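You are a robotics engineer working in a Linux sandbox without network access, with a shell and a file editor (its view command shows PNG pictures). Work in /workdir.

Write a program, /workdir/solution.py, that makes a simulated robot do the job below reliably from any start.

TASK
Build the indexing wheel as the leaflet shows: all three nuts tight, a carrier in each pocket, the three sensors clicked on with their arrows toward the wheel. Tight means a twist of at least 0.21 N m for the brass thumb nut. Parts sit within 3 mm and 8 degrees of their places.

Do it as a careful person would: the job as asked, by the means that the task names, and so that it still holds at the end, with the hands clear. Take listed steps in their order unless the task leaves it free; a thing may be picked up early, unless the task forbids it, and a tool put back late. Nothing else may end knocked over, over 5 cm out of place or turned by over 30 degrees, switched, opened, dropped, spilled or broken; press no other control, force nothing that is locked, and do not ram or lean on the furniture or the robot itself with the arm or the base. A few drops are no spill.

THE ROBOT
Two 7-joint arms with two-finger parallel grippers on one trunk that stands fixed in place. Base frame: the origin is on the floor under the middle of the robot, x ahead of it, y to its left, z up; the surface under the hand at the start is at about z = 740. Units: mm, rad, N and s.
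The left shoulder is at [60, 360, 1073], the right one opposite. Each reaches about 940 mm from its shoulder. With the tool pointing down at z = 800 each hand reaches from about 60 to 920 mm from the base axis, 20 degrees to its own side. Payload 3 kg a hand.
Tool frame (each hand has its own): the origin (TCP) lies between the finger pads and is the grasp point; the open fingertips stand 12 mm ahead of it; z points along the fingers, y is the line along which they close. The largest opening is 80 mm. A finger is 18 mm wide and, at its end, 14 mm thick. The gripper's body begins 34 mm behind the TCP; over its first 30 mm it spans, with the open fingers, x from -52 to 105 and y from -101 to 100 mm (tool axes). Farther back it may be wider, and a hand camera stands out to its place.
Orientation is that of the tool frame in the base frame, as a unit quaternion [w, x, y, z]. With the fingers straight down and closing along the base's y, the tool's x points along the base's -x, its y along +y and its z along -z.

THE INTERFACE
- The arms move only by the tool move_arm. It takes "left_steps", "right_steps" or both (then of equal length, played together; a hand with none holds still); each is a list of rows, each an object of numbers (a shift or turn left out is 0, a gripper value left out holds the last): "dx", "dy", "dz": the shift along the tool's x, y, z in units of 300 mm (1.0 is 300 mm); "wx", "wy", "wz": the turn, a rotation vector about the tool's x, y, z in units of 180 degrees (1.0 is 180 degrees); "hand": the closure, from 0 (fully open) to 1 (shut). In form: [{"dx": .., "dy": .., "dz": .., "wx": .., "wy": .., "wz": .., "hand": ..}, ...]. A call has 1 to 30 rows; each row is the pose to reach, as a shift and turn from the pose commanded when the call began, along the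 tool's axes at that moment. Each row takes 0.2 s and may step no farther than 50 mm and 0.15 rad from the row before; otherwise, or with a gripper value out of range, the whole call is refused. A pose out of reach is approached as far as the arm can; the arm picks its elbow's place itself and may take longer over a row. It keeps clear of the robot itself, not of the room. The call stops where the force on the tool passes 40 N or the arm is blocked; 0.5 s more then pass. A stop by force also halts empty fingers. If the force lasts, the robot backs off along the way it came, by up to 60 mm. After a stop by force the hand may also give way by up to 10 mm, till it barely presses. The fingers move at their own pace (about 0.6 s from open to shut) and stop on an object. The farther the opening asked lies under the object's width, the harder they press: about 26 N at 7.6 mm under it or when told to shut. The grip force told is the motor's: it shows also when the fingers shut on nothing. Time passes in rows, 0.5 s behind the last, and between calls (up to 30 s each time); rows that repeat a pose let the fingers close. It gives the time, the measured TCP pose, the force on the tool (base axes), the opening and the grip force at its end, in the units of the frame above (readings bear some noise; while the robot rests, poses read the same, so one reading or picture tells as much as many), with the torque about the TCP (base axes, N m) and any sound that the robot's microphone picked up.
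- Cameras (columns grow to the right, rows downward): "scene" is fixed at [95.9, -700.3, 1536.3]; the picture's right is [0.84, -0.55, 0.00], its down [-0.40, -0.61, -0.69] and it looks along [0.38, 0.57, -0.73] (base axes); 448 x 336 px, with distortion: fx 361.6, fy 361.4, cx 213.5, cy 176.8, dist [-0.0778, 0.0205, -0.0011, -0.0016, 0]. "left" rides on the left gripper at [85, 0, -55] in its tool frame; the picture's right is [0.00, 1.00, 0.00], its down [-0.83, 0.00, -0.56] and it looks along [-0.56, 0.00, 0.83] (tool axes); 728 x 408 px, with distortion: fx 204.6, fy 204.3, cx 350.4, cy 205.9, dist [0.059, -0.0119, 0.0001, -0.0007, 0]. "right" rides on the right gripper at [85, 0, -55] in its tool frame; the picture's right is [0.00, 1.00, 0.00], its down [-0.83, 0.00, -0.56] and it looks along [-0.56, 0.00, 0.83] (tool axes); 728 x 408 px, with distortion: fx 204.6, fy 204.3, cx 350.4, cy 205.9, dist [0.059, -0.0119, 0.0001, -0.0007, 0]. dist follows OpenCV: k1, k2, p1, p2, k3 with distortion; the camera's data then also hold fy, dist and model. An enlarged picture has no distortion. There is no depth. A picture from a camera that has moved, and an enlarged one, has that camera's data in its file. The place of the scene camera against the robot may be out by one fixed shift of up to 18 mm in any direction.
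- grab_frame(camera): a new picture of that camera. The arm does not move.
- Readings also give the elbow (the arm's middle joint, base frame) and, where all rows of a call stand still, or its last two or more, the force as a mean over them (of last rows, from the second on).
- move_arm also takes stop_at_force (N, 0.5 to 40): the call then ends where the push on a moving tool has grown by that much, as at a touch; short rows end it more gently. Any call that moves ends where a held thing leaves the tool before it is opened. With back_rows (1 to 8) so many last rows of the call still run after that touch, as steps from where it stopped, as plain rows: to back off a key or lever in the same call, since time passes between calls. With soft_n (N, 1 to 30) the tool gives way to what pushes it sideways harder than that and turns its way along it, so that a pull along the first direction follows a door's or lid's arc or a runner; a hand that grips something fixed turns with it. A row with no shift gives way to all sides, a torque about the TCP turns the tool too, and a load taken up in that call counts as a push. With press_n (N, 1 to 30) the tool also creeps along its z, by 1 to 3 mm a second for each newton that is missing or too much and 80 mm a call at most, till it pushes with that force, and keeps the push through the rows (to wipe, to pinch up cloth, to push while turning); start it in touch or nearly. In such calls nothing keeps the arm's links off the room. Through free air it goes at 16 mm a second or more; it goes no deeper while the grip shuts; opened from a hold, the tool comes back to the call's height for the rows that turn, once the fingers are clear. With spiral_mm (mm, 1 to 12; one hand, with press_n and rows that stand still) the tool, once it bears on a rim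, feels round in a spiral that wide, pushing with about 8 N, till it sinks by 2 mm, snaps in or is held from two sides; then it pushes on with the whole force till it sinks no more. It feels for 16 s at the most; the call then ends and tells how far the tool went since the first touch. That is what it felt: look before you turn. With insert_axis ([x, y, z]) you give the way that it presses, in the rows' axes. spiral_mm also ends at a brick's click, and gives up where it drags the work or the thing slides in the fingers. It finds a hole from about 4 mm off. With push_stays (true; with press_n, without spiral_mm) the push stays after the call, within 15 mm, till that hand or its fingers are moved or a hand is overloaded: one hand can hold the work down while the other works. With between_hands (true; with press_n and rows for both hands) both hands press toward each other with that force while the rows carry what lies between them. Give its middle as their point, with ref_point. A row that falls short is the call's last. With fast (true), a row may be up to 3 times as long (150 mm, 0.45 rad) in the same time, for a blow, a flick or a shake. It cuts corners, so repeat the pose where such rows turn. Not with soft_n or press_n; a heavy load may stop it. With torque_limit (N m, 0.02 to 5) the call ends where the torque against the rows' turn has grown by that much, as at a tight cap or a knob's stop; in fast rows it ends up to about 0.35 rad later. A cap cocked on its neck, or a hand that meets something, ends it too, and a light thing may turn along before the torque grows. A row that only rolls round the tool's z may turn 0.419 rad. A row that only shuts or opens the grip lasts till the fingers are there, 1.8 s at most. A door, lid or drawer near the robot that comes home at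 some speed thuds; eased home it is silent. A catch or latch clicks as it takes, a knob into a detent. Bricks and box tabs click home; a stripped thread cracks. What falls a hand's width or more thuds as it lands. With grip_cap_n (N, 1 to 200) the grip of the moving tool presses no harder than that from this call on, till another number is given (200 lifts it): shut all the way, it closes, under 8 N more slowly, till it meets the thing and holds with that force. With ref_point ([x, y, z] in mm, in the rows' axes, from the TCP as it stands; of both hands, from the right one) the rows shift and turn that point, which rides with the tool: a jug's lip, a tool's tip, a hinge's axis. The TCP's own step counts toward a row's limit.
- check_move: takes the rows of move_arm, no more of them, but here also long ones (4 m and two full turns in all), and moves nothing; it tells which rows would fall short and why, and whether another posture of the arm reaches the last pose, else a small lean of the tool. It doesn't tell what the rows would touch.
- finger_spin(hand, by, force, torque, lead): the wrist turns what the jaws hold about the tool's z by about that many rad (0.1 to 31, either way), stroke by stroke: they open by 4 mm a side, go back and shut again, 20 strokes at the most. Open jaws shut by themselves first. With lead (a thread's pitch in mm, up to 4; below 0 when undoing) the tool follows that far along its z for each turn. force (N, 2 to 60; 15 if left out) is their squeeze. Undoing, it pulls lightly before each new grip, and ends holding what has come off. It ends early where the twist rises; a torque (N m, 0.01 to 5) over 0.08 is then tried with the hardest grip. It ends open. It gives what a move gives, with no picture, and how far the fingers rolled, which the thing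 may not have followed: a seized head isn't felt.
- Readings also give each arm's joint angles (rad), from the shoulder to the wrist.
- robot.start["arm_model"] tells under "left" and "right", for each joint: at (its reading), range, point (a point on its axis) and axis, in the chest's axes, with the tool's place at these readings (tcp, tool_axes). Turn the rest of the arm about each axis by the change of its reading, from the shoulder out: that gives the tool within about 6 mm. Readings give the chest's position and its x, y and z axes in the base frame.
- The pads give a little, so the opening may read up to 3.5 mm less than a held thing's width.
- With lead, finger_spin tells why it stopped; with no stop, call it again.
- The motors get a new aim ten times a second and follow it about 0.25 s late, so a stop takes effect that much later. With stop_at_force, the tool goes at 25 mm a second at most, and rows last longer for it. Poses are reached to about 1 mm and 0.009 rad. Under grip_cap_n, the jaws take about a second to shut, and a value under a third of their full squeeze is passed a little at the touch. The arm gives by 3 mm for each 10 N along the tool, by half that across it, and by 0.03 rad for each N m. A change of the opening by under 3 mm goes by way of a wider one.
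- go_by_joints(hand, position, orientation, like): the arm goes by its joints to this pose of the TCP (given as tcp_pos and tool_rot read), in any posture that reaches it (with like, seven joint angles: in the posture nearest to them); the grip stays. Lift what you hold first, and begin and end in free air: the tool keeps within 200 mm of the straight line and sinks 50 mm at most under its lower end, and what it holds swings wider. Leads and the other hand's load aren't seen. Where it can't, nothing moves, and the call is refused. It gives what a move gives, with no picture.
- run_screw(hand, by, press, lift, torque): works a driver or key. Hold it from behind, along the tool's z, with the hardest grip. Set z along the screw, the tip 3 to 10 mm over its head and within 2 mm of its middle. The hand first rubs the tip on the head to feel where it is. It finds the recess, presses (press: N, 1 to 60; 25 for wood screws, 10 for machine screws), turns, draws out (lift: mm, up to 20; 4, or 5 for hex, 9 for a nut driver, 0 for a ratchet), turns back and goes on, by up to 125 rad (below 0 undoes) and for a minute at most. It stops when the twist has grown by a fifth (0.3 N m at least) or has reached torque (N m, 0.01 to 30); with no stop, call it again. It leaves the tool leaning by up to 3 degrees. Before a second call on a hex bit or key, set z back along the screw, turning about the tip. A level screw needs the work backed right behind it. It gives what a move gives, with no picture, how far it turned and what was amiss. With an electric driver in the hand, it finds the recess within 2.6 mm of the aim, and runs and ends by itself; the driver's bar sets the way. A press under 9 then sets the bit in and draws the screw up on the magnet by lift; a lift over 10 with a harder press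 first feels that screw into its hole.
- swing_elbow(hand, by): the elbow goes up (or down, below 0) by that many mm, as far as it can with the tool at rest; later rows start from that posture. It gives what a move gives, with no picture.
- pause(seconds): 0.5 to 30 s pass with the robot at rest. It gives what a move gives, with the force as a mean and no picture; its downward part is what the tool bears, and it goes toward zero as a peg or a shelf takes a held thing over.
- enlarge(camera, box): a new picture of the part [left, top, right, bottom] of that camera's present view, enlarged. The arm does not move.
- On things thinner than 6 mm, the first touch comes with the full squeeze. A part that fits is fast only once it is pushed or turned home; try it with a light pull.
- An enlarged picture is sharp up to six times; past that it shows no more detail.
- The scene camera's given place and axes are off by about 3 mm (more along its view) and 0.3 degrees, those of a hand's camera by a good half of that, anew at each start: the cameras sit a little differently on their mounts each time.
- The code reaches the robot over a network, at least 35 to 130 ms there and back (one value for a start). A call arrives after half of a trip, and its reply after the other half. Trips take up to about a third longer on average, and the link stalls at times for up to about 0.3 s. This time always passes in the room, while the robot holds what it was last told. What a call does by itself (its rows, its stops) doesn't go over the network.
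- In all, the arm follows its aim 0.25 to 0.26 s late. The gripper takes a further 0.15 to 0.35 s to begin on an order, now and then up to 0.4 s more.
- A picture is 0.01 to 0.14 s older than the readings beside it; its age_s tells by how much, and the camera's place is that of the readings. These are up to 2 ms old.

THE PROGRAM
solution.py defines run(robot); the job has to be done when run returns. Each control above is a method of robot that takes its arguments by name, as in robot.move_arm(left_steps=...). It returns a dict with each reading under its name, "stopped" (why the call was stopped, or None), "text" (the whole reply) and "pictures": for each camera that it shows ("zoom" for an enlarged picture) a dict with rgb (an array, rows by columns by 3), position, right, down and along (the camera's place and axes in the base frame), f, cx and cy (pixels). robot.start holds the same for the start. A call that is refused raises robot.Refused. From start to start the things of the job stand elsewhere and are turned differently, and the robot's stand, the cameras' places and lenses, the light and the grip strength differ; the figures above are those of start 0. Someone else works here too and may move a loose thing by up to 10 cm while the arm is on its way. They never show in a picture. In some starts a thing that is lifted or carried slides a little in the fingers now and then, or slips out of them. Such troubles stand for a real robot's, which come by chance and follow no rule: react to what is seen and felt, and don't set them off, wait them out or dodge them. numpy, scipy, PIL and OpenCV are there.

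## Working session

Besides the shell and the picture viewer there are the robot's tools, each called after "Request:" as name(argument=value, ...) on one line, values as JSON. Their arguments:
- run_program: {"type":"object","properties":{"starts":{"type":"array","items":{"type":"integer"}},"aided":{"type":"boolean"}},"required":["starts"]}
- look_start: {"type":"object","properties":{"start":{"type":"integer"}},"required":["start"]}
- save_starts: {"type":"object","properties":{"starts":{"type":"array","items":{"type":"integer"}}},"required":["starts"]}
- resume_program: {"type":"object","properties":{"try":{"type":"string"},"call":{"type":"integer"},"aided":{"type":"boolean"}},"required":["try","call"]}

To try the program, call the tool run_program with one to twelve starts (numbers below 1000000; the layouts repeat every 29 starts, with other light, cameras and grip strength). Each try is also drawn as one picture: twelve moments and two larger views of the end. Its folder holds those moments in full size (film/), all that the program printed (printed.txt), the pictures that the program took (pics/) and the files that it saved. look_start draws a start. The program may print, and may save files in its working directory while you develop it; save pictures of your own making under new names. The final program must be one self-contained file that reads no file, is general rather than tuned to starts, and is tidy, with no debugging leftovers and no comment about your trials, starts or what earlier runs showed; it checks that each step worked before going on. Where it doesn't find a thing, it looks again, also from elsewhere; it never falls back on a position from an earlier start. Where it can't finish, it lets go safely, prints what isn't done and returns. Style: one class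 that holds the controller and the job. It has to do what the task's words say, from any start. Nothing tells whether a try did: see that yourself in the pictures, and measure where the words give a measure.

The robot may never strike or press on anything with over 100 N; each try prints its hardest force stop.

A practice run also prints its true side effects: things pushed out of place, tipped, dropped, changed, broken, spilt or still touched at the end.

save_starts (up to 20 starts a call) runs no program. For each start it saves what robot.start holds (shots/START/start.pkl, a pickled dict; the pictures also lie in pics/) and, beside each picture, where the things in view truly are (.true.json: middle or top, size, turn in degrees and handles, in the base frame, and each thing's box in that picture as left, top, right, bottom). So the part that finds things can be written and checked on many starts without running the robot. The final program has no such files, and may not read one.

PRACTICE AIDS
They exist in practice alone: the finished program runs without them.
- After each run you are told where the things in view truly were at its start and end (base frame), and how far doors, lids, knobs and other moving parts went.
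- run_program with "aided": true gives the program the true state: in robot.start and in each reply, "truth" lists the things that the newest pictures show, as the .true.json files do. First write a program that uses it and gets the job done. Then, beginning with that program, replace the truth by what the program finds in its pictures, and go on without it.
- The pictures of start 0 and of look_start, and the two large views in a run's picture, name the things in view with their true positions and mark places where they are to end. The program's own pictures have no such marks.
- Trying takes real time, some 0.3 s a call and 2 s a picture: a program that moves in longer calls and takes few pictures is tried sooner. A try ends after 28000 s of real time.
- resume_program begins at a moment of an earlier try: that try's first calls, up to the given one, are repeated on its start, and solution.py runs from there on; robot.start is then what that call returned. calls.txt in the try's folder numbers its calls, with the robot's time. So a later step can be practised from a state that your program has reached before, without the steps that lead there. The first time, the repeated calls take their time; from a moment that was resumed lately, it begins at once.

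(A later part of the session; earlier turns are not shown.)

```bash
cd /workdir && cat src/a_head.py src/b_model.py
```

```text
"""Builds the indexing wheel that the leaflet shows, with two arms and their hand cameras.

Lengths are in mm and angles in rad. A pose is a 4 x 4 matrix in the robot's base frame. A part's
frame has its origin in the middle of its foot; the plate's frame has it on top, under the shaft,
with x toward the tall post. An edge model is an array of short 3D strokes, shaped (n, 2, 3).
"""
import itertools

import cv2
import numpy as np
from scipy.spatial import KDTree
from scipy.spatial.transform import Rotation


# ---------------------------------------------------------------------------------- geometry

def pose(xyz=(0, 0, 0), yaw=0.0, pitch=0.0, roll=0.0):
    frame = np.eye(4)
    frame[:3, :3] = Rotation.from_euler("ZYX", [yaw, pitch, roll]).as_matrix()
    frame[:3, 3] = xyz
    return frame


def tool_pose(xyz, yaw=0.0, lean=0.0):
    """Fingers down, the camera looking along `yaw`; a positive lean raises the camera."""
    return pose(xyz, yaw, lean + np.pi)


def nudged(frame, shift, turn=(0, 0, 0)):
    """The pose shifted, and turned about its own origin, both in its parent's axes."""
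    frame = frame.copy()
    frame[:3, :3] = Rotation.from_rotvec(turn).as_matrix() @ frame[:3, :3]
    frame[:3, 3] += shift
    return frame


def raised(frame, height):
    return nudged(frame, (0, 0, height))


def placed(frame, x, y):
    return nudged(frame, (x - frame[0, 3], y - frame[1, 3], 0))


def turned(spot):
    """Upright poses at the spot, turned every way."""
    return [pose(spot, yaw) for yaw in np.radians(range(0, 360, 15))]


def apply(frame, points):
    return np.asarray(points, float) @ frame[:3, :3].T + frame[:3, 3]


def stands(frame):
    return frame[2, 2] > 0.95


def distance(first, second):
    return np.linalg.norm(first[:3, 3] - second[:3, 3])


def turn_between(first, second):
    return Rotation.from_matrix(first[:3, :3].T @ second[:3, :3]).as_rotvec()


def angle_between(first, second):
    return np.linalg.norm(turn_between(first, second))


def wrap(angle):
    return (angle + np.pi) % (2 * np.pi) - np.pi


def arc(radius, centre=(0, 0), first=0, last=360, corners=73):
    angles = np.radians(np.linspace(first, last, corners))
    return np.c_[np.cos(angles), np.sin(angles)] * radius + centre


def rectangle(half_x, half_y, centre=(0, 0)):
    return np.array([(1, 1), (-1, 1), (-1, -1), (1, -1), (1, 1)]) * (half_x, half_y) + centre


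def arrow(tip, tail, half_width):
    return np.array([(tip, 0), (tail, half_width), (tail, -half_width), (tip, 0)])


def level(line, *heights):
    """A plane figure repeated at each of the heights."""
    return np.vstack([np.c_[line, np.full(len(line), float(z))] for z in heights])


def strokes(line, spacing):
    """The edge model of a 3D polyline."""
    run_length = np.r_[0, np.cumsum(np.linalg.norm(np.diff(line, axis=0), axis=1))]
    count = max(1, round(run_length[-1] / spacing))
    at = ((np.arange(count) + 0.5) * run_length[-1] / count)[:, None] + (0, 0.02)
    return np.stack([np.interp(at, run_length, line[:, axis]) for axis in range(3)], -1)


def outline(spacing, *figures):
    """The edge model of plane figures, each given with its height."""
    return np.vstack([strokes(level(line, z), spacing) for line, z in figures])


def lattice(xs, ys, zs):
    return np.stack(np.meshgrid(xs, ys, zs, indexing="ij"), -1).reshape(-1, 3).astype(float)


# ------------------------------------------------------------------------------------ vision

def project(view, points):
    local = (points - view["camera"][:3, 3]) @ view["camera"][:3, :3]
    return view["f"] * local[..., :2] / np.maximum(local[..., 2:], 1) + view["centre"]


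def viewpoint(view, frame):
    """The camera's place in the frame's coordinates."""
    return apply(np.linalg.inv(frame), view["camera"][:3, 3])


def sample(image, pixels):
    """The image's values at the pixels; outside it, those of its border."""
    columns = np.clip(np.rint(pixels[..., 0]), 0, image.shape[1] - 1).astype(int)
    rows = np.clip(np.rint(pixels[..., 1]), 0, image.shape[0] - 1).astype(int)
    return image[rows, columns]


def in_sight(view, points):
    """Which points lie within the picture and not behind the hand that took it."""
    pixels = project(view, points)
    seen = np.all((pixels > 3) & (pixels < np.array(view["log"].shape[1::-1]) - 4), axis=1)
    eye = viewpoint(view, view["tool"])
    rays = apply(np.linalg.inv(view["tool"]), points) - eye + 1e-9
    for box in hand_boxes(view["opening"])[:5]:
        cuts = (box[:, None] - eye) / rays
        enter, leave = cuts.min(0).max(1), cuts.max(0).min(1)
        seen &= (enter > leave) | (enter > 0.995)
    return seen


def edge_field(view, blur):
    """Edge direction per pixel as a complex number of doubled angle, of size 0 to 1."""
    if ("field", blur) not in view:
        smooth = cv2.GaussianBlur(view["log"], (0, 0), blur)
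        down, right = np.gradient(smooth, axis=(0, 1))
        tensor = ((right + 1j * down) ** 2).sum(2)
        field = -tensor / (abs(tensor) + (0.035 / (blur + 0.3)) ** 2)
        field[[0, -1]] = field[:, [0, -1]] = 0
        view["field", blur] = field
    return view["field", blur]


def sweep(view, edges, places, blur):
    """How well the edges, shifted to each of the places, agree with the picture (-1 to 1)."""
    scores = []
    for chunk in np.array_split(places, 1 + len(places) * len(edges) // 200000):
        pixels = project(view, chunk[:, None, None] + edges)
        along = (pixels[:, :, 1] - pixels[:, :, 0]) @ (1, -1j)
        along /= abs(along) + 1e-12
        scores.append((sample(edge_field(view, blur), pixels[:, :, 0]) * along ** 2).real.mean(1))
    return np.concatenate(scores)


def nearest_edges(view, edges, reach):
    """For each stroke: the picture's edge within `reach` pixels, its normal and a weight."""
    pixels = project(view, edges)
    at, along = pixels[:, 0], pixels[:, 1] - pixels[:, 0]
    along /= np.linalg.norm(along, axis=1, keepdims=True) + 1e-12
    normal = along[:, ::-1] * (-1, 1)
    steps = np.arange(-reach - 1.5, reach + 1.6, 0.5)
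    profile = 0
    for side in (-1, 0, 1):
        spots = (at + side * along)[:, None] + steps[:, None] * normal[:, None]
        profile = profile + cv2.remap(view["log"], spots.astype(np.float32), None,
                                      cv2.INTER_LINEAR, borderMode=cv2.BORDER_REPLICATE) / 3
    slope = np.linalg.norm(profile[:, 4:] - profile[:, :-4], axis=2)
    before, middle, after, steps = slope[:, :-2], slope[:, 1:-1], slope[:, 2:], steps[3:-3]
    merit = (middle >= np.maximum(before, after)) * middle / (middle + 0.15)
    best = np.arange(len(at)), (merit * np.exp(-0.5 * (steps / reach) ** 2)).argmax(1)
    bend = np.maximum(2 * middle - before - after, 1e-6)[best]
    offset = steps[best[1]] + np.clip(0.25 * (after - before)[best] / bend, -0.25, 0.25)
    weight = (merit[best] > 0) * np.clip((middle[best] - 0.025) / 0.07, 0, 1)
    return at + offset[:, None] * normal, normal, weight


def align(scene, spread, reaches):
    """Fits parameters, zero give or take `spread`, so that modelled edges meet the pictures'.

    `scene(parameters)` lists (view, edges) pairs. Returns the parameters and the share of the
    edges in sight that were met.
    """
    spread = np.asarray(spread, float)
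    x = np.zeros(len(spread))

    def drawn(parameters):
        return np.vstack([project(view, edges[:, 0]) for view, edges in scene(parameters * spread)])

    for reach in reaches:
        pairs = scene(x * spread)
        found = [nearest_edges(view, edges, reach) for view, edges in pairs]
        target, normal, weight = (np.concatenate(column) for column in zip(*found))
        seen = np.concatenate([in_sight(view, edges[:, 0]) for view, edges in pairs])
        here = drawn(x)
        miss = ((here - target) * normal).sum(1)
        slopes = np.stack([((drawn(x + 1e-4 * unit) - here) * normal).sum(1) * 1e4
                           for unit in np.eye(len(x))], 1)
        step = np.zeros(len(x))
        for _ in range(6):
            trust = seen * weight / (1 + ((miss + slopes @ step) * 4 / reach) ** 2)
            step = -np.linalg.solve(slopes.T @ (slopes * trust[:, None]) + np.eye(len(x)),
                                    slopes.T @ (trust * miss) + x)
        x = x + step
    met = seen & (weight > 0.2) & (abs(miss + slopes @ step) < 0.6 * reaches[-1])
    return x * spread, met.sum() / max(seen.sum(), 0.4 * len(seen))


def behind(view, points, frame, half_x, half_y):
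    """Which points a rectangle in the frame's xy plane hides from the view."""
    eye, points = viewpoint(view, frame), apply(np.linalg.inv(frame), points)
    share = eye[2] / (eye[2] - points[:, 2:] + 1e-9)
    cut = abs(eye + share * (points - eye))
    return (share[:, 0] > 0) & (share[:, 0] < 1.01) & (cut[:, 0] < half_x) & (cut[:, 1] < half_y)


# ------------------------------------------------------------------------------- the robot

SHOULDER = {"left": np.array([60.0, 360.0, 1073.0]), "right": np.array([60.0, -360.0, 1073.0])}
SIDE = {"left": 1, "right": -1}
WRIST_BEHIND, WRIST_ASIDE = 207.0, 88.0    # the wrist's centre as seen from the TCP
WRIST_REACH = (228.0, 706.0)               # its usable distance from the shoulder
FINGERTIP = 12.0                           # from the TCP to the fingertips
FULL_OPENING = 80.0
OVERHEAD = 1030.0                          # at this height the hand clears all on the table
CAMERA_MOUNT = np.array([[0, -0.82701, -0.56219, 85], [1, 0, 0, 0],
                         [0, -0.56219, 0.82701, -55], [0, 0, 0, 1]])


def hand_boxes(opening):
    """Lowest and highest corner, in the tool's frame, of boxes that enclose the hand."""
    pad = opening / 2
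    return np.array([
        [(-9, pad, -9), (9, pad + 15, 12)], [(-9, -pad - 15, -9), (9, -pad, 12)],
        [(-11, pad + 5, -34), (11, pad + 27, -9)], [(-11, -pad - 27, -34), (11, -pad - 5, -9)],
        [(-20, -102, -64), (20, 102, -34)],          # palm
        [(-30, -106, -108), (30, 106, -64)],
        [(-53, -20, -98), (-20, 20, -49)],           # box on the back
        [(72, -14, -98), (108, 14, -55)],            # camera
        [(20, -7, -112), (85, 7, -74)],              # its stalk
        [(-47, -90, -160), (47, 90, -108)],          # flange
        [(-52, -52, -290), (52, 52, -160)],          # wrist
    ])


def heading(tool):
    return np.arctan2(-tool[0, 1], tool[1, 1])


def azimuth(hand, tool):
    x, y = tool[:2, 3] - SHOULDER[hand][:2]
    return np.arctan2(y, x)


def wrist_roll(hand, tool):
    """How far the arm's last joint stands from the middle of its range."""
    return wrap(SIDE[hand] * (heading(tool) - azimuth(hand, tool)) + np.pi / 4)


def swung(hand, tool, x, y):
    """The pose moved to x and y, and turned as the whole arm turns on its way there."""
    moved = placed(tool, x, y)
    return nudged(moved, (0, 0, 0), (0, 0, azimuth(hand, moved) - azimuth(hand, tool)))


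def overreach(hand, tool):
    """By how much the wrist would be too far from the shoulder (above 0) or too near (below)."""
    axis = tool[:3, 2]
    flange = tool[:3, 3] - WRIST_BEHIND * axis - SHOULDER[hand]
    inward = -flange * (1, 1, 0)
    inward -= axis * (axis @ inward)
    reach = np.linalg.norm(flange + WRIST_ASIDE * inward / np.linalg.norm(inward))
    return reach - np.clip(reach, *WRIST_REACH)


def eased(hand, tool):
    """The pose, tilted about the TCP just as far as the arm needs to reach it."""
    hinge = pose(yaw=azimuth(hand, tool))[:3, 1]
    for _ in range(45):
        excess = overreach(hand, tool)
        if not excess:
            break
        tool = nudged(tool, (0, 0, 0), -0.01 * np.sign(excess) * hinge)
    return tool


def between(hand, start, end, step):
    """Poses from after `start` up to `end`, a row apart, turning the way that the wrist can."""
    turn = (azimuth(hand, end) - azimuth(hand, start)
            + SIDE[hand] * (wrist_roll(hand, end) - wrist_roll(hand, start)))
    tilt = turn_between(nudged(start, (0, 0, 0), (0, 0, turn)), end)
    rows = 1 + int(max(distance(start, end) / step, np.linalg.norm([turn, *tilt]) / 0.125))
    shift = end[:3, 3] - start[:3, 3]
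    return [nudged(start @ nudged(np.eye(4), (0, 0, 0), share * tilt), share * shift,
                   (0, 0, share * turn)) for share in np.arange(1, rows + 1) / rows]


def route(hand, start, corners, step):
    """Poses within reach, a row apart, along straight lines through the corners."""
    poses = [start]
    for first, second in zip((start, *corners), corners):
        if second is corners[-1] or not np.allclose(first, second, atol=0.01):
            for target in between(hand, first, second, step):
                target = eased(hand, target)
                sharp = angle_between(poses[-1], target) > 0.135
                poses += between(hand, poses[-1], target, step) if sharp else [target]
    return poses[1:]


def least_x(hand, y):
    """How far ahead the hand has to be to turn clear of the trunk and the other shoulder."""
    return 300 - SIDE[hand] * y / 4


def overlook(hand, x, y):
    """A pose, comfortable for the arm, from which the camera sees the table around a spot."""
    ray = (max(x, 300, least_x(hand, y)), np.clip(y, -330, 330)) - SHOULDER[hand][:2]
    ray *= np.clip(np.linalg.norm(ray), 370, 700) / np.linalg.norm(ray)
    return tool_pose((*(SHOULDER[hand][:2] + ray), OVERHEAD), 0, 0.3)


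def clearances(tool, opening, points):
    """The distance from each box of the hand to the nearest of the points."""
    local = apply(np.linalg.inv(tool), points)
    local = local[(local[:, 2] < FINGERTIP + 15) & (abs(local[:, :2]).max(1) < 125)]
    boxes = hand_boxes(opening)[:, :, None]
    outside = np.maximum(np.maximum(boxes[:, 0] - local, local - boxes[:, 1]), 0)
    return np.sqrt((outside ** 2).sum(2).min(1, initial=np.inf))


def effort(hand, tool, opening, obstacles):
    """How awkward a pose is for the arm and how near it comes to things; inf if it won't do."""
    roll = abs(wrist_roll(hand, tool))
    radius = np.linalg.norm(tool[:2, 3] - SHOULDER[hand][:2])
    outward, sideways, _ = -tool[:3, 2] @ pose(yaw=azimuth(hand, tool))[:3, :3]
    if roll > 2.5 or outward < -0.31 - max(0, radius - 600) / 1000 or abs(sideways) > 0.31:
        return np.inf
    lowest = tool[2, 3] + (hand_boxes(opening) * tool[2, :3]).min(1).sum(1).min()
    if lowest < TABLE_Z + 1 or overreach(hand, tool) or overreach(hand, raised(tool, 12)):
        return np.inf
    gaps = clearances(tool, opening, obstacles[obstacles[:, 2] > lowest - 1])
    if gaps.min() < 1.2:
        return np.inf
    return (6 * (np.maximum(0, 1 - gaps / 15) ** 2).sum() + 0.1 * roll ** 2 + radius / 250
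            + 4 * abs(outward) + 8 * abs(sideways))


# --------------------------------------------------------------------------------- the kit

TABLE_Z = 740.0
PLATE_Z = TABLE_Z + 45.7
PLATE_HALF = (111.4, 104.35)
RAIL_RADIUS = 81.0
PINS = [(46.46, 66.35), (-46.46, -66.35)]
STUDS = [(46.46, -66.35), (-46.46, 66.35)]
PEGS = [(-94.0, 30.0), (-94.0, -30.0)]
POST = (98.0, 0.0)
POCKETS = [(48, 0), (0, 48), (0, -48), (-48, 0)]
PIN_TOP, STUD_TOP, SHAFT_TOP, PEG_TOP, POST_TOP = 35.0, 40.5, 66.7, 11.5, 55.0
PLATE_EDGES = np.vstack(
    [outline(6, (rectangle(*PLATE_HALF), 0))]
    + [outline(0.8, (arc(1.97, screw), 0.9)) for screw in rectangle(96, 88)[:4]])
LEAFLET_HALF = (150, 210)
LEAFLET_SHEET = pose((0, 0, 5), pitch=-np.pi / 3) @ pose((150, 0, 0))    # from its stand's front
LEAFLET_EDGES = apply(LEAFLET_SHEET, outline(12, (rectangle(*LEAFLET_HALF), 0)))


def plate_edges(plate, view):
    """The plate's rim, its screws, and the flanks of its two black pins as this view sees them."""
    eye = viewpoint(view, plate)[:2]
    edges = [PLATE_EDGES]
    for pin, side in itertools.product(PINS, (-3.83, 3.83)):
        across = (pin - eye)[::-1] * (-1, 1) / np.linalg.norm(pin - eye)
        edges.append(strokes(level([pin + side * across], 6, 31), 2.5))
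    return apply(plate, np.vstack(edges))


def surface(prisms):
    """Points on upright prisms, each given as its plane figure, its bottom and its top."""
    return np.vstack([outline(3, (figure, z))[:, 0] for figure, bottom, top in prisms
                      for z in [*np.arange(top, bottom, -15), bottom]])


PLATE_FACE = lattice(range(-104, 105, 13), range(-97, 98, 13), [0])
PLATE_SURFACE = np.vstack([PLATE_FACE, surface(
    [(arc(4, spot), 0, PIN_TOP) for spot in PINS] + [(arc(4, spot), 0, STUD_TOP) for spot in STUDS]
    + [(arc(4, spot), 0, PEG_TOP) for spot in PEGS]
    + [(arc(4), 40, SHAFT_TOP), (rectangle(7, 7), 0, 40), (rectangle(8, 10, POST), 0, 45),
       (rectangle(3, 6, POST), 45, POST_TOP), (rectangle(*PLATE_HALF), -30, 0)])])


def surroundings(leaflet, sides):
    """Points on the leaflet's stand, on walls over the table's sides and on the arms' columns."""
    sheet = apply(LEAFLET_SHEET, lattice(np.arange(-150, 151, 10), np.arange(-210, 211, 10), [0]))
    flanks = lattice(np.arange(0, 191, 10), (-210, 210), np.arange(5, 266, 15))
    flanks = flanks[flanks[:, 2] <= 5 + np.sqrt(3) * flanks[:, 0]]
    heights = TABLE_Z + np.arange(0, 320, 20)
    walls = lattice(np.arange(100, 1000, 15), list(sides.values()), heights)
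    columns = [level(arc(100, SHOULDER[hand][:2], corners=41), *heights) for hand in SIDE]
    return np.vstack([apply(leaflet, np.vstack([sheet, flanks])), walls, *columns])


PITCH = 1.25    # of the threads
# The twist, in N m, that has to be felt in one, two, three ... grips for a nut to count as tight:
# the task's 0.21, with a margin for the noise of the readings.
TIGHT = (0.34, 0.26, 0.25, 0.24, 0.23, 0.22)

# The leaflet's steps: the kind of part, its place on the plate, the top of what it goes over, and
# how far it has to slide down by itself because the palm would otherwise meet the shaft.
STEPS = (
    [("spacer", pose((*spot, 0)), PIN_TOP, 0) for spot in PINS]
    + [("spacer", pose((*spot, 0)), STUD_TOP, 0) for spot in STUDS]
    + [("rail", pose((0, side * RAIL_RADIUS, 16), side * np.pi / 2), STUD_TOP, 4)
       for side in (1, -1)]
    + [("nut", pose((*spot, 26)), STUD_TOP, 0) for spot in STUDS]
    + [(kind, pose((0, 0, z)), SHAFT_TOP, slide) for kind, z, slide in
       (("ring", 0, 21), ("wheel", 10, 5), ("wheel", 27, 0), ("collar", 44, 0), ("nut", 52, 0))]
    + [("carrier", pose((*spot, 0)), 32.0, 0) for spot in POCKETS]
    + [("sensor", pose((*spot, 0)), PEG_TOP, 0) for spot in PEGS]
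    + [("scanner", pose((*POST, 45), np.pi), POST_TOP, 0)])
```

```bash
cd /workdir && cat src/d_find.py
```

```text
# ----------------------------------------------------------------------------- finding parts

def tone_mask(view, tone):
    """Which pixels may be of the named colour."""
    if ("tone", tone) not in view:
        log = view["log"]
        red, blue = log[..., 0] - log[..., 1], log[..., 2] - log[..., 1]
        light = log.mean(2) - np.median(log[::4, ::4])
        view["tone", tone] = {
            "purple": (blue > 0.13) & (red + blue > 0.22) & (red < blue),
            "green": red < -0.25,
            "brass": (blue < -0.3) & (red > -0.15) & (red < 0.45),
            "orange": (red > 0.35) & (blue < -0.1),
            "dark": (light < -0.15) & (abs(red) < 0.18) & (blue > -0.11),
            "plain": (light > -0.6) & (abs(red) < 0.22) & (blue > -0.17) & (blue < 0.24),
        }[tone].astype(np.float32)
    return view["tone", tone]


def visible_edges(kind, place, view):
    """A part's edge model: of its top if it stands, else of all that the view can see of it."""
    model = KINDS[kind]
    if stands(place):
        return model["edges"]
    eye = viewpoint(view, place)
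    edges = [model["edges"]] if eye[2] > model["height"] + 20 else []

    def facing(starts, ends):
        return ((eye[:2] - starts) * (ends - starts)[:, ::-1]) @ (1, -1) > 0

    for figure, bottom, top in model["prisms"]:
        rim = outline(2, (figure, 0))
        near = facing(rim[:, 0, :2], rim[:, 1, :2])
        edges.append(rim[near] + (0, 0, top))
        if figure.max() >= model["prisms"][0][0].max():
            edges.append(rim[near | (eye[2] < bottom)] + (0, 0, bottom))
        sides = facing(figure[:-1], figure[1:])
        flanks = (np.logical_or if len(sides) == 4 else np.logical_xor)(sides, np.roll(sides, 1))
        edges += [strokes(level([corner], bottom, top), 2) for corner in figure[:-1][flanks]]
    return np.vstack(edges)


def scale_at(view, point):
    """Pixels per mm."""
    return view["f"] / np.linalg.norm(point - view["camera"][:3, 3])


def refine(views, kind, guess, slack):
    """The pose near the guess, on the same level, that fits best, and the share of edges met."""
    pairs = [(view, visible_edges(kind, guess, view)) for view in views]
    scale = max(scale_at(view, guess[:3, 3]) for view in views)
    reaches = np.geomspace(np.clip(slack * scale, 3, 20), 1.5 + scale / 6, 6)
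    spin = 0.1 if KINDS[kind]["period"] or not stands(guess) else 1e-6

    def shifted(x):
        return nudged(guess, (x[0], x[1], 0), (0, 0, x[2]))

    x, share = align(lambda x: [(view, apply(shifted(x), edges)) for view, edges in pairs],
                     (slack, slack, spin), reaches)
    return shifted(x), share


def overlay(view, place, edges):
    """How well the picture's edges run along those of a model at this pose (-1 to 1)."""
    blur = max(1, round(scale_at(view, place[:3, 3]) / 3))
    return sweep(view, apply(place, edges), np.zeros((1, 3)), blur)[0]


def agreement(views, kind, place):
    return np.mean([overlay(view, place, visible_edges(kind, place, view)) for view in views])


def mark_bonus(views, kind, place):
    """Above 0 if the views show the arrow where this pose has it, below 0 if they lack it."""
    model = KINDS[kind]
    scores = [overlay(view, place, model["mark"]) - 0.45 for view in views
              if "mark" in model and viewpoint(view, place)[2] > model["height"] + 20]
    return 0.5 * np.mean(scores or 0)


def busy(view, kind, places):
    """Those of the places around which the view shows edges and some of the part's colour."""
    tops = places + (0, 0, KINDS[kind]["height"])
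    pixels = project(view, tops)
    inside = np.all((pixels > 0) & (pixels < view["log"].shape[1::-1]), axis=1)
    if inside.any():
        window = (int(36 * scale_at(view, np.median(tops[inside], axis=0))) | 1,) * 2
        inside &= sample(cv2.blur(abs(edge_field(view, 1)), window), pixels) > 0.15
        inside &= sample(cv2.blur(tone_mask(view, KINDS[kind]["tone"]), window), pixels) > 0.12
    return places[inside]


def candidates(view, kind, places):
    """Poses, among the places, at which this view may show a standing part of the kind."""
    model = KINDS[kind]
    places = busy(view, kind, places)
    if not len(places):
        return []
    sparse = model["edges"][::1 + len(model["edges"]) // 64]
    best, best_yaw = np.zeros(len(places)), np.zeros(len(places))
    for yaw in np.radians(np.arange(0, model["period"] or 1, 15 if model["period"] == 30 else 5)):
        turn = pose(yaw=yaw)
        face = project(view, places[:, None] + apply(turn, model["face"]))
        likely = np.flatnonzero(sample(tone_mask(view, model["tone"]), face).mean(1) > 0.7)
        if len(likely):
            score = sweep(view, apply(turn, sparse), places[likely], 1)
            better = likely[score > best[likely]]
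            best[likely] = np.maximum(best[likely], score)
            best_yaw[better] = yaw
    poses = []
    while best.max() > 0.4 and len(poses) < 3 + sum(step[0] == kind for step in STEPS):
        index = best.argmax()
        poses.append(pose(places[index], best_yaw[index]))
        best[np.linalg.norm(places - places[index], axis=1) < 16] = 0
    return poses


def find_parts(views, kinds, places, hidden):
    """The standing parts that the views show, as (kind, pose) pairs, the surest first.

    `hidden(view, points)` tells which points the fixed things hide from a view.
    """
    rated = []
    for view, kind in itertools.product(views, kinds):
        model = KINDS[kind]
        free = places[~hidden(view, places + (0, 0, model["height"]))]
        for guess in candidates(view, kind, free):
            if any(other == kind and share > 0.8 and distance(guess, found) < 8
                   for share, other, found in rated):
                continue
            face = apply(guess, model["face"])
            showing = [v for v in views if (in_sight(v, face) & ~hidden(v, face)).mean() > 0.85]
            if not showing:
                continue
            found, share = refine(showing, kind, guess, 3)
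            along = agreement(showing, kind, found)
            tone = np.mean([sample(tone_mask(v, model["tone"]), project(v, face)) for v in showing])
            if tone > 0.3 and min(share, along) > 0.5 and share + along > 1.26:
                rated.append(((share + along) / 2, kind, found))
    parts = []
    for share, kind, found in sorted(rated, key=lambda entry: -entry[0]):
        if all(distance(found, other) > 17 for _, other in parts):
            parts.append((kind, found))
    return parts


def sweep_rests(views, kind, places):
    """For each way that the part may rest, its best (score, pose) at places close together."""
    middle = places.mean(0)
    for rest in rests(kind):
        options = []
        for yaw in range(0, (KINDS[kind]["period"] or 1) if abs(rest[2, 2]) > 0.9 else 360, 10):
            guess = pose(middle, np.radians(yaw)) @ rest
            scores = np.mean([sweep(view, apply(guess, visible_edges(kind, guess, view)[::2]),
                                    places - middle, max(1, round(scale_at(view, middle))))
                              for view in views], axis=0)
            options.append((scores.max(), nudged(guess, places[scores.argmax()] - middle)))
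        yield max(options, key=lambda option: option[0])


def rate(views, kind, guess):
    """How well the part fits near the guess (0 to 1), and at which pose."""
    found, share = refine(views, kind, guess, 2)
    return (share + agreement(views, kind, found)) / 2, found


def suspects(views, kind, places, hidden):
    """The likeliest few places at which a part may have come to rest, any way up."""
    rated = []
    for view in views:
        near = busy(view, kind, places[~hidden(view, places + (0, 0, 9))])
        cells = np.unique(near // 40, axis=0, return_inverse=True)[1].ravel()
        for cell in (near[cells == index] for index in np.unique(cells)):
            for score, guess in sweep_rests([view], kind, cell):
                if score > 0.33:
                    score, found = rate([view], kind, guess)
                    rated.append((score, *(found - rested(kind, found))[:3, 3]))
    spots = []
    for score, *spot in sorted(rated, reverse=True):
        if score > 0.45 and all(np.linalg.norm(np.subtract(spot, other)) > 25 for other in spots):
            spots.append(np.array(spot))
            SCORES.append(score)  #dev
    return spots[:4]


SCORES = []  #dev
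def match_stray(views, kind, spot):
    """How well a part near the spot fits, any way up (0 to 1), and at which pose."""
    options, shifts = [], np.arange(-9, 10, 1.5)
    for _, guess in sweep_rests(views, kind, spot + lattice(shifts, shifts, [0])):
        rest = rested(kind, guess)
        options += [rate(views, kind, pose((guess - rest)[:3, 3], yaw) @ rest)
                    for yaw in np.arange(4) * np.pi / 2]
    SCORES.append([(round(s, 2), round(mark_bonus(views, kind, p), 2), p[2, :3].round().astype(int).tolist(), p[:2, 2].round(1).tolist()) for s, p in sorted(options, key=lambda o: -o[0])[:7]])  #dev
    return max(options, key=lambda option: option[0] + mark_bonus(views, kind, option[1]))


def match_plate(view, guess, span, spin):
    """The plate's pose within `span` mm and `spin` rad of the guess, and the share of edges met."""
    rim = apply(guess, outline(16, (rectangle(*PLATE_HALF), 0))) - guess[:3, 3]
    shifts = np.arange(-span, span + 1, 3 if span > 10 else 1)
    places = guess[:3, 3] + lattice(shifts, shifts, [0])
    yaws = np.linspace(-spin, spin, 15)
    scores = np.array([sweep(view, apply(pose(yaw=yaw), rim), places, 1.2) for yaw in yaws])
    turn, place = np.unravel_index(scores.argmax(), scores.shape)
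    rough = nudged(placed(guess, *places[place, :2]), (0, 0, 0), (0, 0, yaws[turn]))

    def shifted(x):
        return nudged(rough, (x[0], x[1], 0), (0, 0, x[2]))

    x, share = align(lambda x: [(view, apply(shifted(x), PLATE_EDGES))],
                     (2, 2, 0.02), (4, 3, 2, 1.5))
    return shifted(x), share


def match_hold(view, kind, guess):
    """The held part's pose in the tool's frame, even after a slide, and the share of edges met."""
    edges = KINDS[kind]["edges"]
    scale = view["f"] / 100
    reaches = np.geomspace(2 * scale, 1.5 + scale / 6, 6)
    spins = (0, -0.1, 0.1) if KINDS[kind]["period"] > 30 else (0,)
    spread = (1, 0.3, 1, 0.01, 0.03, 0.02 if KINDS[kind]["period"] else 1e-6)
    best, to_beat = (guess, 0), 0
    for slide, tilt, spin in itertools.product((0, 2.5, 5, -2.5), (0, -0.12, 0.12), spins):
        start = nudged(np.eye(4), (0, 0, slide), (0, tilt, spin)) @ guess
        x, share = align(
            lambda x: [(view, apply(view["tool"] @ nudged(start, x[:3], x[3:]), edges))],
            spread, reaches)
        if share > to_beat:
            best, to_beat = (nudged(start, x[:3], x[3:]), share), share + 0.05
        if to_beat > 0.87:
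            break
    return best
```

```bash
cd /workdir && sed -n 1,420p src/e_builder.py
```

```text
# ---------------------------------------------------------------- the controller and the job

class Builder:
    """A RuntimeError ends one attempt at a step; a LookupError ends the job."""

    def __init__(self, robot):
        self.robot = robot
        self.reading = dict(robot.start)
        self.lens = {hand: dict(f=picture["f"], centre=(picture["cx"], picture["cy"]),
                                size=np.array(picture["rgb"].shape[1::-1]))
                     for hand, picture in robot.start["pictures"].items()}
        self.mount = dict.fromkeys(SIDE, CAMERA_MOUNT)
        self.colour_cast = dict.fromkeys(SIDE, np.float32(0))
        self.hand = "left"         # the hand at work; the other one waits out of the way
        self.aim = self.tool()     # its commanded pose, which no reading gives exactly
        self.held = None           # the kind of part that it holds
        self.hold = None           # that part's pose in the tool's frame
        self.squint = np.zeros(3)  # by how much the camera misjudges that pose
        self.plate = None
        self.leaflet = None
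        self.sides = {}            # y of the table's left and right edge
        self.loose = []            # (kind, pose) of the parts that lie about
        self.fitted = []           # (kind, pose in the plate's frame) of those that are on
        self.trail = []            # spots where the part last handled may be
        self.tried = []            # (hand, tool's pose) of this step's grasps so far

    # ------------------------------------------------------------------------------ moving

    def call(self, control, **arguments):
        reply = getattr(self.robot, control)(**arguments)
        self.reading.update(reply)
        self.record(control, arguments, reply)  #dev
        return reply

    def read(self, name):
        return np.array(self.reading[f"{self.hand}_{name}"])

    def tool(self):
        turn = Rotation.from_quat(np.roll(self.read("tool_rot"), -1)).as_rotvec()
        return nudged(np.eye(4), self.read("tcp_pos"), turn)

    def follow(self, poses, stopped):
        """Keeps track of the commanded pose, around which the tool wobbles by a mm or two."""
        tool = self.tool()
        if "row's line" in str(stopped):
            way = poses[-1][:3, 3] - self.aim[:3, 3]
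            row = min(poses, key=lambda row: distance(row, tool))
            self.aim = nudged(row, way * (way @ (tool - row)[:3, 3]) / (way @ way + 1e-9))
        elif stopped or distance(tool, poses[-1]) > 7 or angle_between(tool, poses[-1]) > 0.04:
            self.aim = tool
        else:
            self.aim = poses[-1]

    def play(self, poses, opening=None, **options):
        """Takes the tool through the poses; tells whether it got there without being stopped."""
        for first in range(0, len(poses), 22):
            batch, rows = poses[first:first + 22], []
            for target in batch:
                row = np.r_[apply(np.linalg.inv(self.aim), target[:3, 3]) / 300,
                            turn_between(self.aim, target) / np.pi]
                rows.append(dict(zip(("dx", "dy", "dz", "wx", "wy", "wz"), row.round(7).tolist())))
            if opening is not None:
                rows[0]["hand"] = float(np.clip(1 - opening / FULL_OPENING, 0, 1))
            stopped = self.call("move_arm", **{f"{self.hand}_steps": rows}, **options)["stopped"]
            self.follow(batch, stopped or "press_n" in options)
            if self.held and (self.read("width") < 5 or "left the tool" in str(stopped)):
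                kind, self.held = self.held, None
                self.trail = [(self.trail[0] + self.aim[:2, 3]) / 2, self.aim[:2, 3], self.trail[0]]
                raise RuntimeError(f"the {kind} slipped out of the fingers")
            if stopped:
                return False
        return True

    def move(self, *corners, step=45, opening=None):
        """Moves along straight lines through free air."""
        if not self.play(route(self.hand, self.aim, corners, step), opening):
            raise RuntimeError("the arm was stopped on its way")

    def feel(self, target, step, force):
        """Moves slowly and stops at a touch; tells whether it reached the target."""
        free = self.play(route(self.hand, self.aim, [target], step), stop_at_force=force)
        if free and np.linalg.norm(self.read("contact_force")) < 2.5:
            self.aim = nudged(self.aim, 0.3 * (self.tool() - self.aim)[:3, 3])    # against drift
        return distance(self.tool(), target) < (7 if free else 2)

    def roll(self, angle, **options):
        """Turns the tool about its own axis; tells whether it turned all the way."""
        angles = np.linspace(0, angle, 2 + int(abs(angle) / 0.4))[1:]
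        return self.play([self.aim @ pose(yaw=yaw) for yaw in angles], **options)

    def grip(self, opening):
        """Opens or shuts the fingers with the tool at rest, and gives the width that results."""
        if not self.play([self.aim], opening):
            self.play([self.aim], opening)
        return self.read("width")

    def go_by_joints(self, target, like):
        self.call("go_by_joints", hand=self.hand, position=target[:3, 3].tolist(),
                  orientation=np.roll(Rotation.from_matrix(target[:3, :3]).as_quat(), 1).tolist(),
                  like=[float(angle) for angle in like])
        self.follow([target], self.reading["stopped"])

    def settle_elbow(self, slack):
        """Swings the elbow, with the tool at rest, so that it doesn't stand out to the side."""
        wanted = 0.15 - 0.55 * SIDE[self.hand] * azimuth(self.hand, self.aim)
        for _ in range(3):
            joints = self.read("joint angles")
            swing = np.clip(1.2 * (wanted - joints[0]), -0.6, 0.6)
            if abs(swing) < slack:
                return
            self.go_by_joints(self.aim, joints + (swing, 0, -swing, 0, 0, 0, 0))
            self.note("settle", wanted, joints[:3], self.read("joint angles")[:3], self.read("elbow")[1])  #dev

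    def roomy(self, tool):
        """The nearest pose at this height where the hand has room to turn."""
        x, y, z = tool[:3, 3]
        upright = tool_pose((x, y, z), heading(tool), np.clip(tool[2, 0], -0.3, 0.3))
        return swung(self.hand, upright,
                     np.clip(x, least_x(self.hand, y), self.leaflet[0, 3] - 70 + (z - 890) / 2),
                     np.clip(y, self.sides["right"] + 160, self.sides["left"] - 160))

    def aloft(self, tool):
        """The pose raised so far that the hand and its load pass over all that is on the plate."""
        load = apply(self.hold, SURFACES[self.held])[:, 2].max() if self.held else 0
        return raised(tool, max(0, PLATE_Z + 88 + max(FINGERTIP, load) - tool[2, 3]))

    def travel(self, target, opening=None):
        """Goes up, across and down, minding the elbow; in stages where a wall may be near."""
        start, end = self.aloft(self.aim), self.aloft(target)
        corners, side, last = [start, self.roomy(start)], SIDE[self.hand], self.roomy(end)
        x, y = last[:2, 3]
        stages, slack = [(x, y)], 0.45
        if side * self.sides[self.hand] < 620:
            if side * y > 130:
                stages, slack = [self.plate[:2, 3], (x, np.clip(y, -300, 300)), (x, y)], 0.18
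            elif side * start[1, 3] > 130:
                stages.insert(0, self.plate[:2, 3])
        for stage in stages:
            self.move(*corners, swung(self.hand, last, *stage), opening=opening)
            self.settle_elbow(slack)
            corners = []
        self.move(end, target)
        tool = self.tool()
        if distance(tool, target) > 9 or angle_between(tool, eased(self.hand, target)) > 0.06:
            raise RuntimeError("the arm fell short of its goal")

    def withdraw(self):
        """Lifts the open hand off a part, slowly at first."""
        height = max(0, PLATE_Z + 105 - self.aim[2, 3])
        clear, top = raised(self.aim, min(height, 21)), raised(self.aim, height)
        self.feel(clear, 3.5, 15)
        self.move(top)

    def rise(self):
        """Lifts the empty hand to where it clears everything."""
        x, y, z = self.aim[:3, 3]
        above = overlook(self.hand, x, y)
        high = raised(self.aim, max(0, OVERHEAD + 30 - z))
        self.move(swung(self.hand, high, above[0, 3], y), swung(self.hand, high, *above[:2, 3]))

    def park(self):
        self.rise()
        self.go_by_joints(tool_pose((660, SIDE[self.hand] * 350, 1220)),
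                          like=(0, 0.14, 0, 1.5, 0, 1.5, 0))

    def use(self, hand):
        if hand != self.hand:
            self.park()
            self.hand = hand
            self.aim = self.tool()

    # ----------------------------------------------------------------------------- looking

    def look(self, box=None):
        """An undistorted view of a part of the hand camera's picture, or of all of it."""
        box = [int(side) for side in box or (0, 0, *self.lens[self.hand]["size"])]
        self.call("pause", seconds=0.5)
        picture = self.call("enlarge", camera=self.hand, box=box)["pictures"]["zoom"]
        tool, log = self.tool(), np.log(picture["rgb"] + np.float32(25))
        view = dict(camera=tool @ self.mount[self.hand], tool=tool, opening=self.read("width"),  #dev
        #final return dict(camera=tool @ self.mount[self.hand], tool=tool, opening=self.read("width"),
                    f=picture["f"], centre=np.array([picture["cx"], picture["cy"]]),
                    log=cv2.GaussianBlur(log, (0, 0), 0.7) - self.colour_cast[self.hand])
        self.record_view(self.hand, dict(view, cast=self.colour_cast[self.hand]))  #dev
        return view  #dev

    def look_at(self, points, margin):
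        """An enlarged view of the points, with a margin in mm around them."""
        lens = self.lens[self.hand]
        camera = self.tool() @ self.mount[self.hand]
        pixels = project(dict(lens, camera=camera), points)
        margin *= lens["f"] / np.linalg.norm(points.mean(0) - camera[:3, 3])
        full = lens["size"]
        size = full * np.clip(((np.ptp(pixels, axis=0) + 2 * margin) / full).max(), 1 / 6, 1)
        corner = np.clip((pixels.min(0) + pixels.max(0) - size) / 2, 0, full - size)
        return self.look([*corner, *(corner + size)])

    def look_at_part(self, kind, place, margin):
        points = KINDS[kind]["edges"][:, 0] if stands(place) else SURFACES[kind]
        return self.look_at(apply(place, points), margin)

    def hidden(self, view, points):
        return (behind(view, points, self.plate, *PLATE_HALF)
                | behind(view, points, self.leaflet @ LEAFLET_SHEET, *LEAFLET_HALF))

    def find_plate(self):
        """Finds the plate roughly, and gives the wide view that shows it."""
        for x, y in ((430, 0), (560, -40), (480, 80)):
            self.move(tool_pose((x, y, OVERHEAD + 30), 0, 0.15))
            view = self.look()
            self.plate, share = match_plate(view, pose((x + 100, y, PLATE_Z)), 200, 0.25)
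            self.note("plate", share, self.plate[:2, 3])  #dev
            if share > 0.5:
                return view
        raise LookupError("the plate is nowhere to be seen")

    def check_plate(self, tool):
        """Measures the loose plate anew from over its middle, on the way to `tool`."""
        self.travel(self.aloft(swung(self.hand, tool, *self.plate[:2, 3]) @ pose((15, 0, 0))))
        view, found, share = self.look(), self.plate, 0
        for span, spin in ((0, 0), (5, 0.05), (120, 0.3)):
            if share < 0.65:
                found, share = max((found, share), match_plate(view, self.plate, span, spin),
                                   key=lambda match: match[1])
        moved = np.linalg.norm(apply(found - self.plate, level(PINS + STUDS, 0)), axis=1).max()
        self.note("replate", found[:2, 3] - self.plate[:2, 3], turn_between(self.plate, found)[2] * 1000, share, moved, keep=self.plate)  #dev
        if share > 0.5 and moved > 1:
            self.plate = found

    def calibrate(self):
        """Measures the plate's pose, and the camera's seat and colour cast, from all round."""
        views, side = [], SIDE[self.hand]
        for yaw, lean, aside in ((0, 0.5, -70), (0, 0, 70), (1.57, 0, 0), (2.9, 0, 0),
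                                 (2.9, 0.5, 0), (1.57, 0.45, 0)):
            spot = (35, side * aside, 150) if lean else (15, side * aside, 165)
            self.move(pose(self.plate[:3, 3], -side * yaw) @ tool_pose(spot, 0, lean))
            views.append(self.look_at(apply(self.plate, PLATE_EDGES[:, 0]), 8))

        def fitted(x):
            return (nudged(self.plate, (*x[:2], 0), (0, 0, x[2])),
                    nudged(CAMERA_MOUNT, x[3:6], x[6:]))

        def scene(x):
            plate, mount = fitted(x)
            seats = [dict(view, camera=view["tool"] @ mount) for view in views]
            return [(view, plate_edges(plate, view)) for view in seats]

        x, share = align(scene, [5, 5, 0.03] + [3] * 3 + [0.006] * 3, (14, 10, 7, 5, 3, 2, 2))
        self.note("cal", self.hand, fitted(x)[0][:2, 3], fitted(x)[0][1, 0] * 1000, x[3:6], x[6:] * 1000, share)  #dev
        if share < 0.5:
            raise LookupError("the plate doesn't look as the leaflet shows it")
        self.plate, self.mount[self.hand] = fitted(x)
        face = apply(self.plate, PLATE_FACE)
        grey = np.median(np.vstack([sample(view["log"], project(view, face[in_sight(view, face)]))
                                    for view in views]), axis=0)
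        self.colour_cast[self.hand] = grey - grey.mean()

    def scan(self, offset=(0, 0)):
        """Views from above of the working hand's half of the table."""
        lanes = {"right": ((-140, 0), (-90, -250), (60, -270), (220, -290), (330, -310)),
                 "left": ((190, 0), (290, 290), (160, 270), (10, 240), (-130, 180))}[self.hand]
        self.rise()
        views = []
        for spot in self.plate[:2, 3] + offset + lanes:
            self.move(overlook(self.hand, *spot), opening=FULL_OPENING)
            views.append(self.look((130, 10, 570, 256)))
        return views

    def find_surroundings(self, views):
        """Finds the leaflet behind the plate and the two sides of the table."""
        def support(edges, places):
            total = np.zeros(len(places))
            for view in views:
                seen = in_sight(view, edges[:, 0] + places.mean(0))
                if seen.sum() > 5:
                    total += sweep(view, edges[seen], places, 1.5) * seen.sum()
            return total

        x, y = self.plate[:2, 3]
        places = lattice(x + np.arange(150, 300, 3), y + np.arange(-90, 90, 3), [TABLE_Z])
        yaws = np.arange(-10, 11) * 0.02
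        scores = np.array([support(apply(pose(yaw=yaw), LEAFLET_EDGES[::2]), places)
                           for yaw in yaws])
        turn, place = np.unravel_index(scores.argmax(), scores.shape)
        self.leaflet = pose(places[place], yaws[turn])
        line = strokes(level([(-200, 0), (400, 0)], 0), 10)
        for hand, side in SIDE.items():
            places = lattice([x], side * np.arange(440, 720, 2), [TABLE_Z])
            scores = support(line, places)
            nearest = np.argmax(scores > 0.8 * scores.max()) if scores.max() > 20 else -1
            self.sides[hand] = places[nearest, 1] + 14 * side
        self.note("around", self.leaflet[:2, 3] - (x, y), yaws[turn], *self.sides.values())  #dev

    def table(self, spacing):
        return lattice(self.plate[0, 3] + np.arange(-250, 400, spacing),
                       np.arange(self.sides["right"], self.sides["left"], spacing), [TABLE_Z])

    def shown(self, views, kind, place):
        face = apply(place, KINDS[kind]["face"])
        return any((in_sight(view, face) & ~self.hidden(view, face)).all() for view in views)

    def take_stock(self, views, sought=None):
        """Renews the list of loose parts wherever these views show the table.

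        A known part that they should show but don't stays listed until it turns up elsewhere,
        unless its kind is the one sought.
        """
        kinds = dict.fromkeys(step[0] for step in STEPS[len(self.fitted):])
        elsewhere = [part for part in self.loose if not self.shown(views, *part)]
        found = find_parts(views, kinds, self.table(1.5), self.hidden)
        others = [(kind, place) for kind, place in self.loose if kind != sought]
        self.loose = []
        for kind, place in elsewhere + found + others:
            if self.missing(kind) and all(distance(place, other) > 17 for _, other in self.loose):
                self.loose.append((kind, place))
        self.note("stock", len(self.loose), [(k, p[:2, 3].round().tolist()) for k, p in self.loose])  #dev

    def survey(self):
        self.use("right")
        wide, views = self.find_plate(), []
        for hand in ("right", "left"):
            self.use(hand)
            self.calibrate()
            views += self.scan()
        self.find_surroundings(views + [wide])
        self.take_stock(views)
        for kind in filter(self.missing, KINDS):
            self.search(kind)

    def look_around(self, spot):
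        self.travel(overlook(self.hand, *spot), FULL_OPENING)
        return self.look_at(level(arc(140, spot, corners=9), TABLE_Z), 10)

    def outlooks(self):
        """Sets of views: of where the part last handled may have gone, then of all the table."""
        yield [self.look_around(spot) for spot in self.trail]
        for offset in ((0, 0), (-45, 30)):
            for hand in sorted(SIDE, key=lambda hand: hand != self.hand):
                self.use(hand)
                yield self.scan(offset)

    def examine(self, kind, spot):
        """Looks at a spot from all sides; gives how well a part fits there, and at which pose."""
        obstacles, options, views = self.obstacles(None), {}, []
        for hand, side in SIDE.items():
            yaws = azimuth(hand, pose(spot)) + side * np.array([-3.05, -1.55, 0, 1.5])
            tools = [self.aloft(tool_pose(spot, yaw) @ pose((60, 0, 0))) for yaw in yaws]
            options[hand] = [tool for tool in map(self.roomy, tools)
                             if effort(hand, tool, FULL_OPENING, obstacles) < np.inf]
        self.use(max(SIDE, key=lambda hand: (len(options[hand]), hand == self.hand)))
        marks = level(arc(10, spot[:2], corners=9), spot[2] + 5)
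        for tool in options[self.hand]:
            self.travel(tool, FULL_OPENING)
            view = self.look_at(marks, 22 + np.ptp(SURFACES[kind], axis=0).max() / 3)
            if (in_sight(view, marks) & ~self.hidden(view, marks)).all():
                views.append(view)
        if views: result = match_stray(views, kind, spot); self.note("EXAMINE", kind, spot, len(views), result[1][:3, 3], str(SCORES[-1]).replace("np.float64", ""), keep=(kind, spot, len(options[self.hand]))); return result  #dev
        return match_stray(views, kind, spot) if views else (0, pose(spot))

    def at_hand(self, kind):
        return [part for other, part in self.loose if other == kind]

    def forget(self, part):
        self.loose = [(kind, place) for kind, place in self.loose if place is not part]

    def missing(self, kind):
        """Whether more parts of the kind are still needed than are known to be anywhere."""
        return sum(step[0] == kind for step in STEPS[len(self.fitted):]) > len(self.at_hand(kind))

    def find_stray(self, views, kind):
        """Looks for a part that has fallen over or onto the plate, and lists it if it is found."""
        across = range(-106, 107, 2)
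        places = np.vstack([self.table(2), apply(self.plate, lattice(across, across, [0]))])
        taken = [self.plate[:3, 3]] + [place[:3, 3] for _, place in self.parts()]
        best = (0.4, None)
        for spot in suspects(views, kind, places[KDTree(taken).query(places)[0] > 17], self.hidden):
            if best[0] < 0.6:
                best = max(best, self.examine(kind, spot), key=lambda match: match[0])
        if best[1] is not None:
            self.loose.append((kind, best[1]))

    def search(self, kind):
        """Looks until all parts of the kind are found, and how those stand that have moved."""
        known = [part for _, part in self.loose if stands(part)]
        for views in self.outlooks():
            self.take_stock(views, kind)
            for part in self.at_hand(kind):
                moved = all(distance(part, old) > 8 for old in known)
                if moved and HEADSTAND in KINDS[kind]["falls"]:
                    score, seen = self.examine(kind, part[:3, 3])
                    if score > 0.4:
                        part[:] = seen
                    known.append(part)
            if self.missing(kind):
                self.find_stray(views, kind)
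            if not self.missing(kind):
                return

    # ---------------------------------------------------------------------------- planning

    def parts(self):
        return self.loose + [(kind, self.plate @ place) for kind, place in self.fitted]

    def obstacles(self, without):
        """Points on everything but the part whose pose is `without`."""
        return np.vstack([surroundings(self.leaflet, self.sides), apply(self.plate, PLATE_SURFACE)]
                         + [apply(place, SURFACES[kind]) for kind, place in self.parts()
                            if place is not without])

    def plan(self, part, grips, goals):
        """The easiest (effort, hand, grip, width, goal) that takes the part to one of the goals."""
        obstacles = self.obstacles(part)
        at_part, at_goal = (obstacles[np.linalg.norm(obstacles[:, :2] - place[:2, 3], axis=1) < 320]
                            for place in (part, goals[0]))
        picks = []
        for hand, (grip, width) in itertools.product(SIDE, grips):
            tool = part @ grip
            setbacks = sum(2 + 3 * (hand == other) + 5 * (angle_between(tool, earlier) < 0.4)
```

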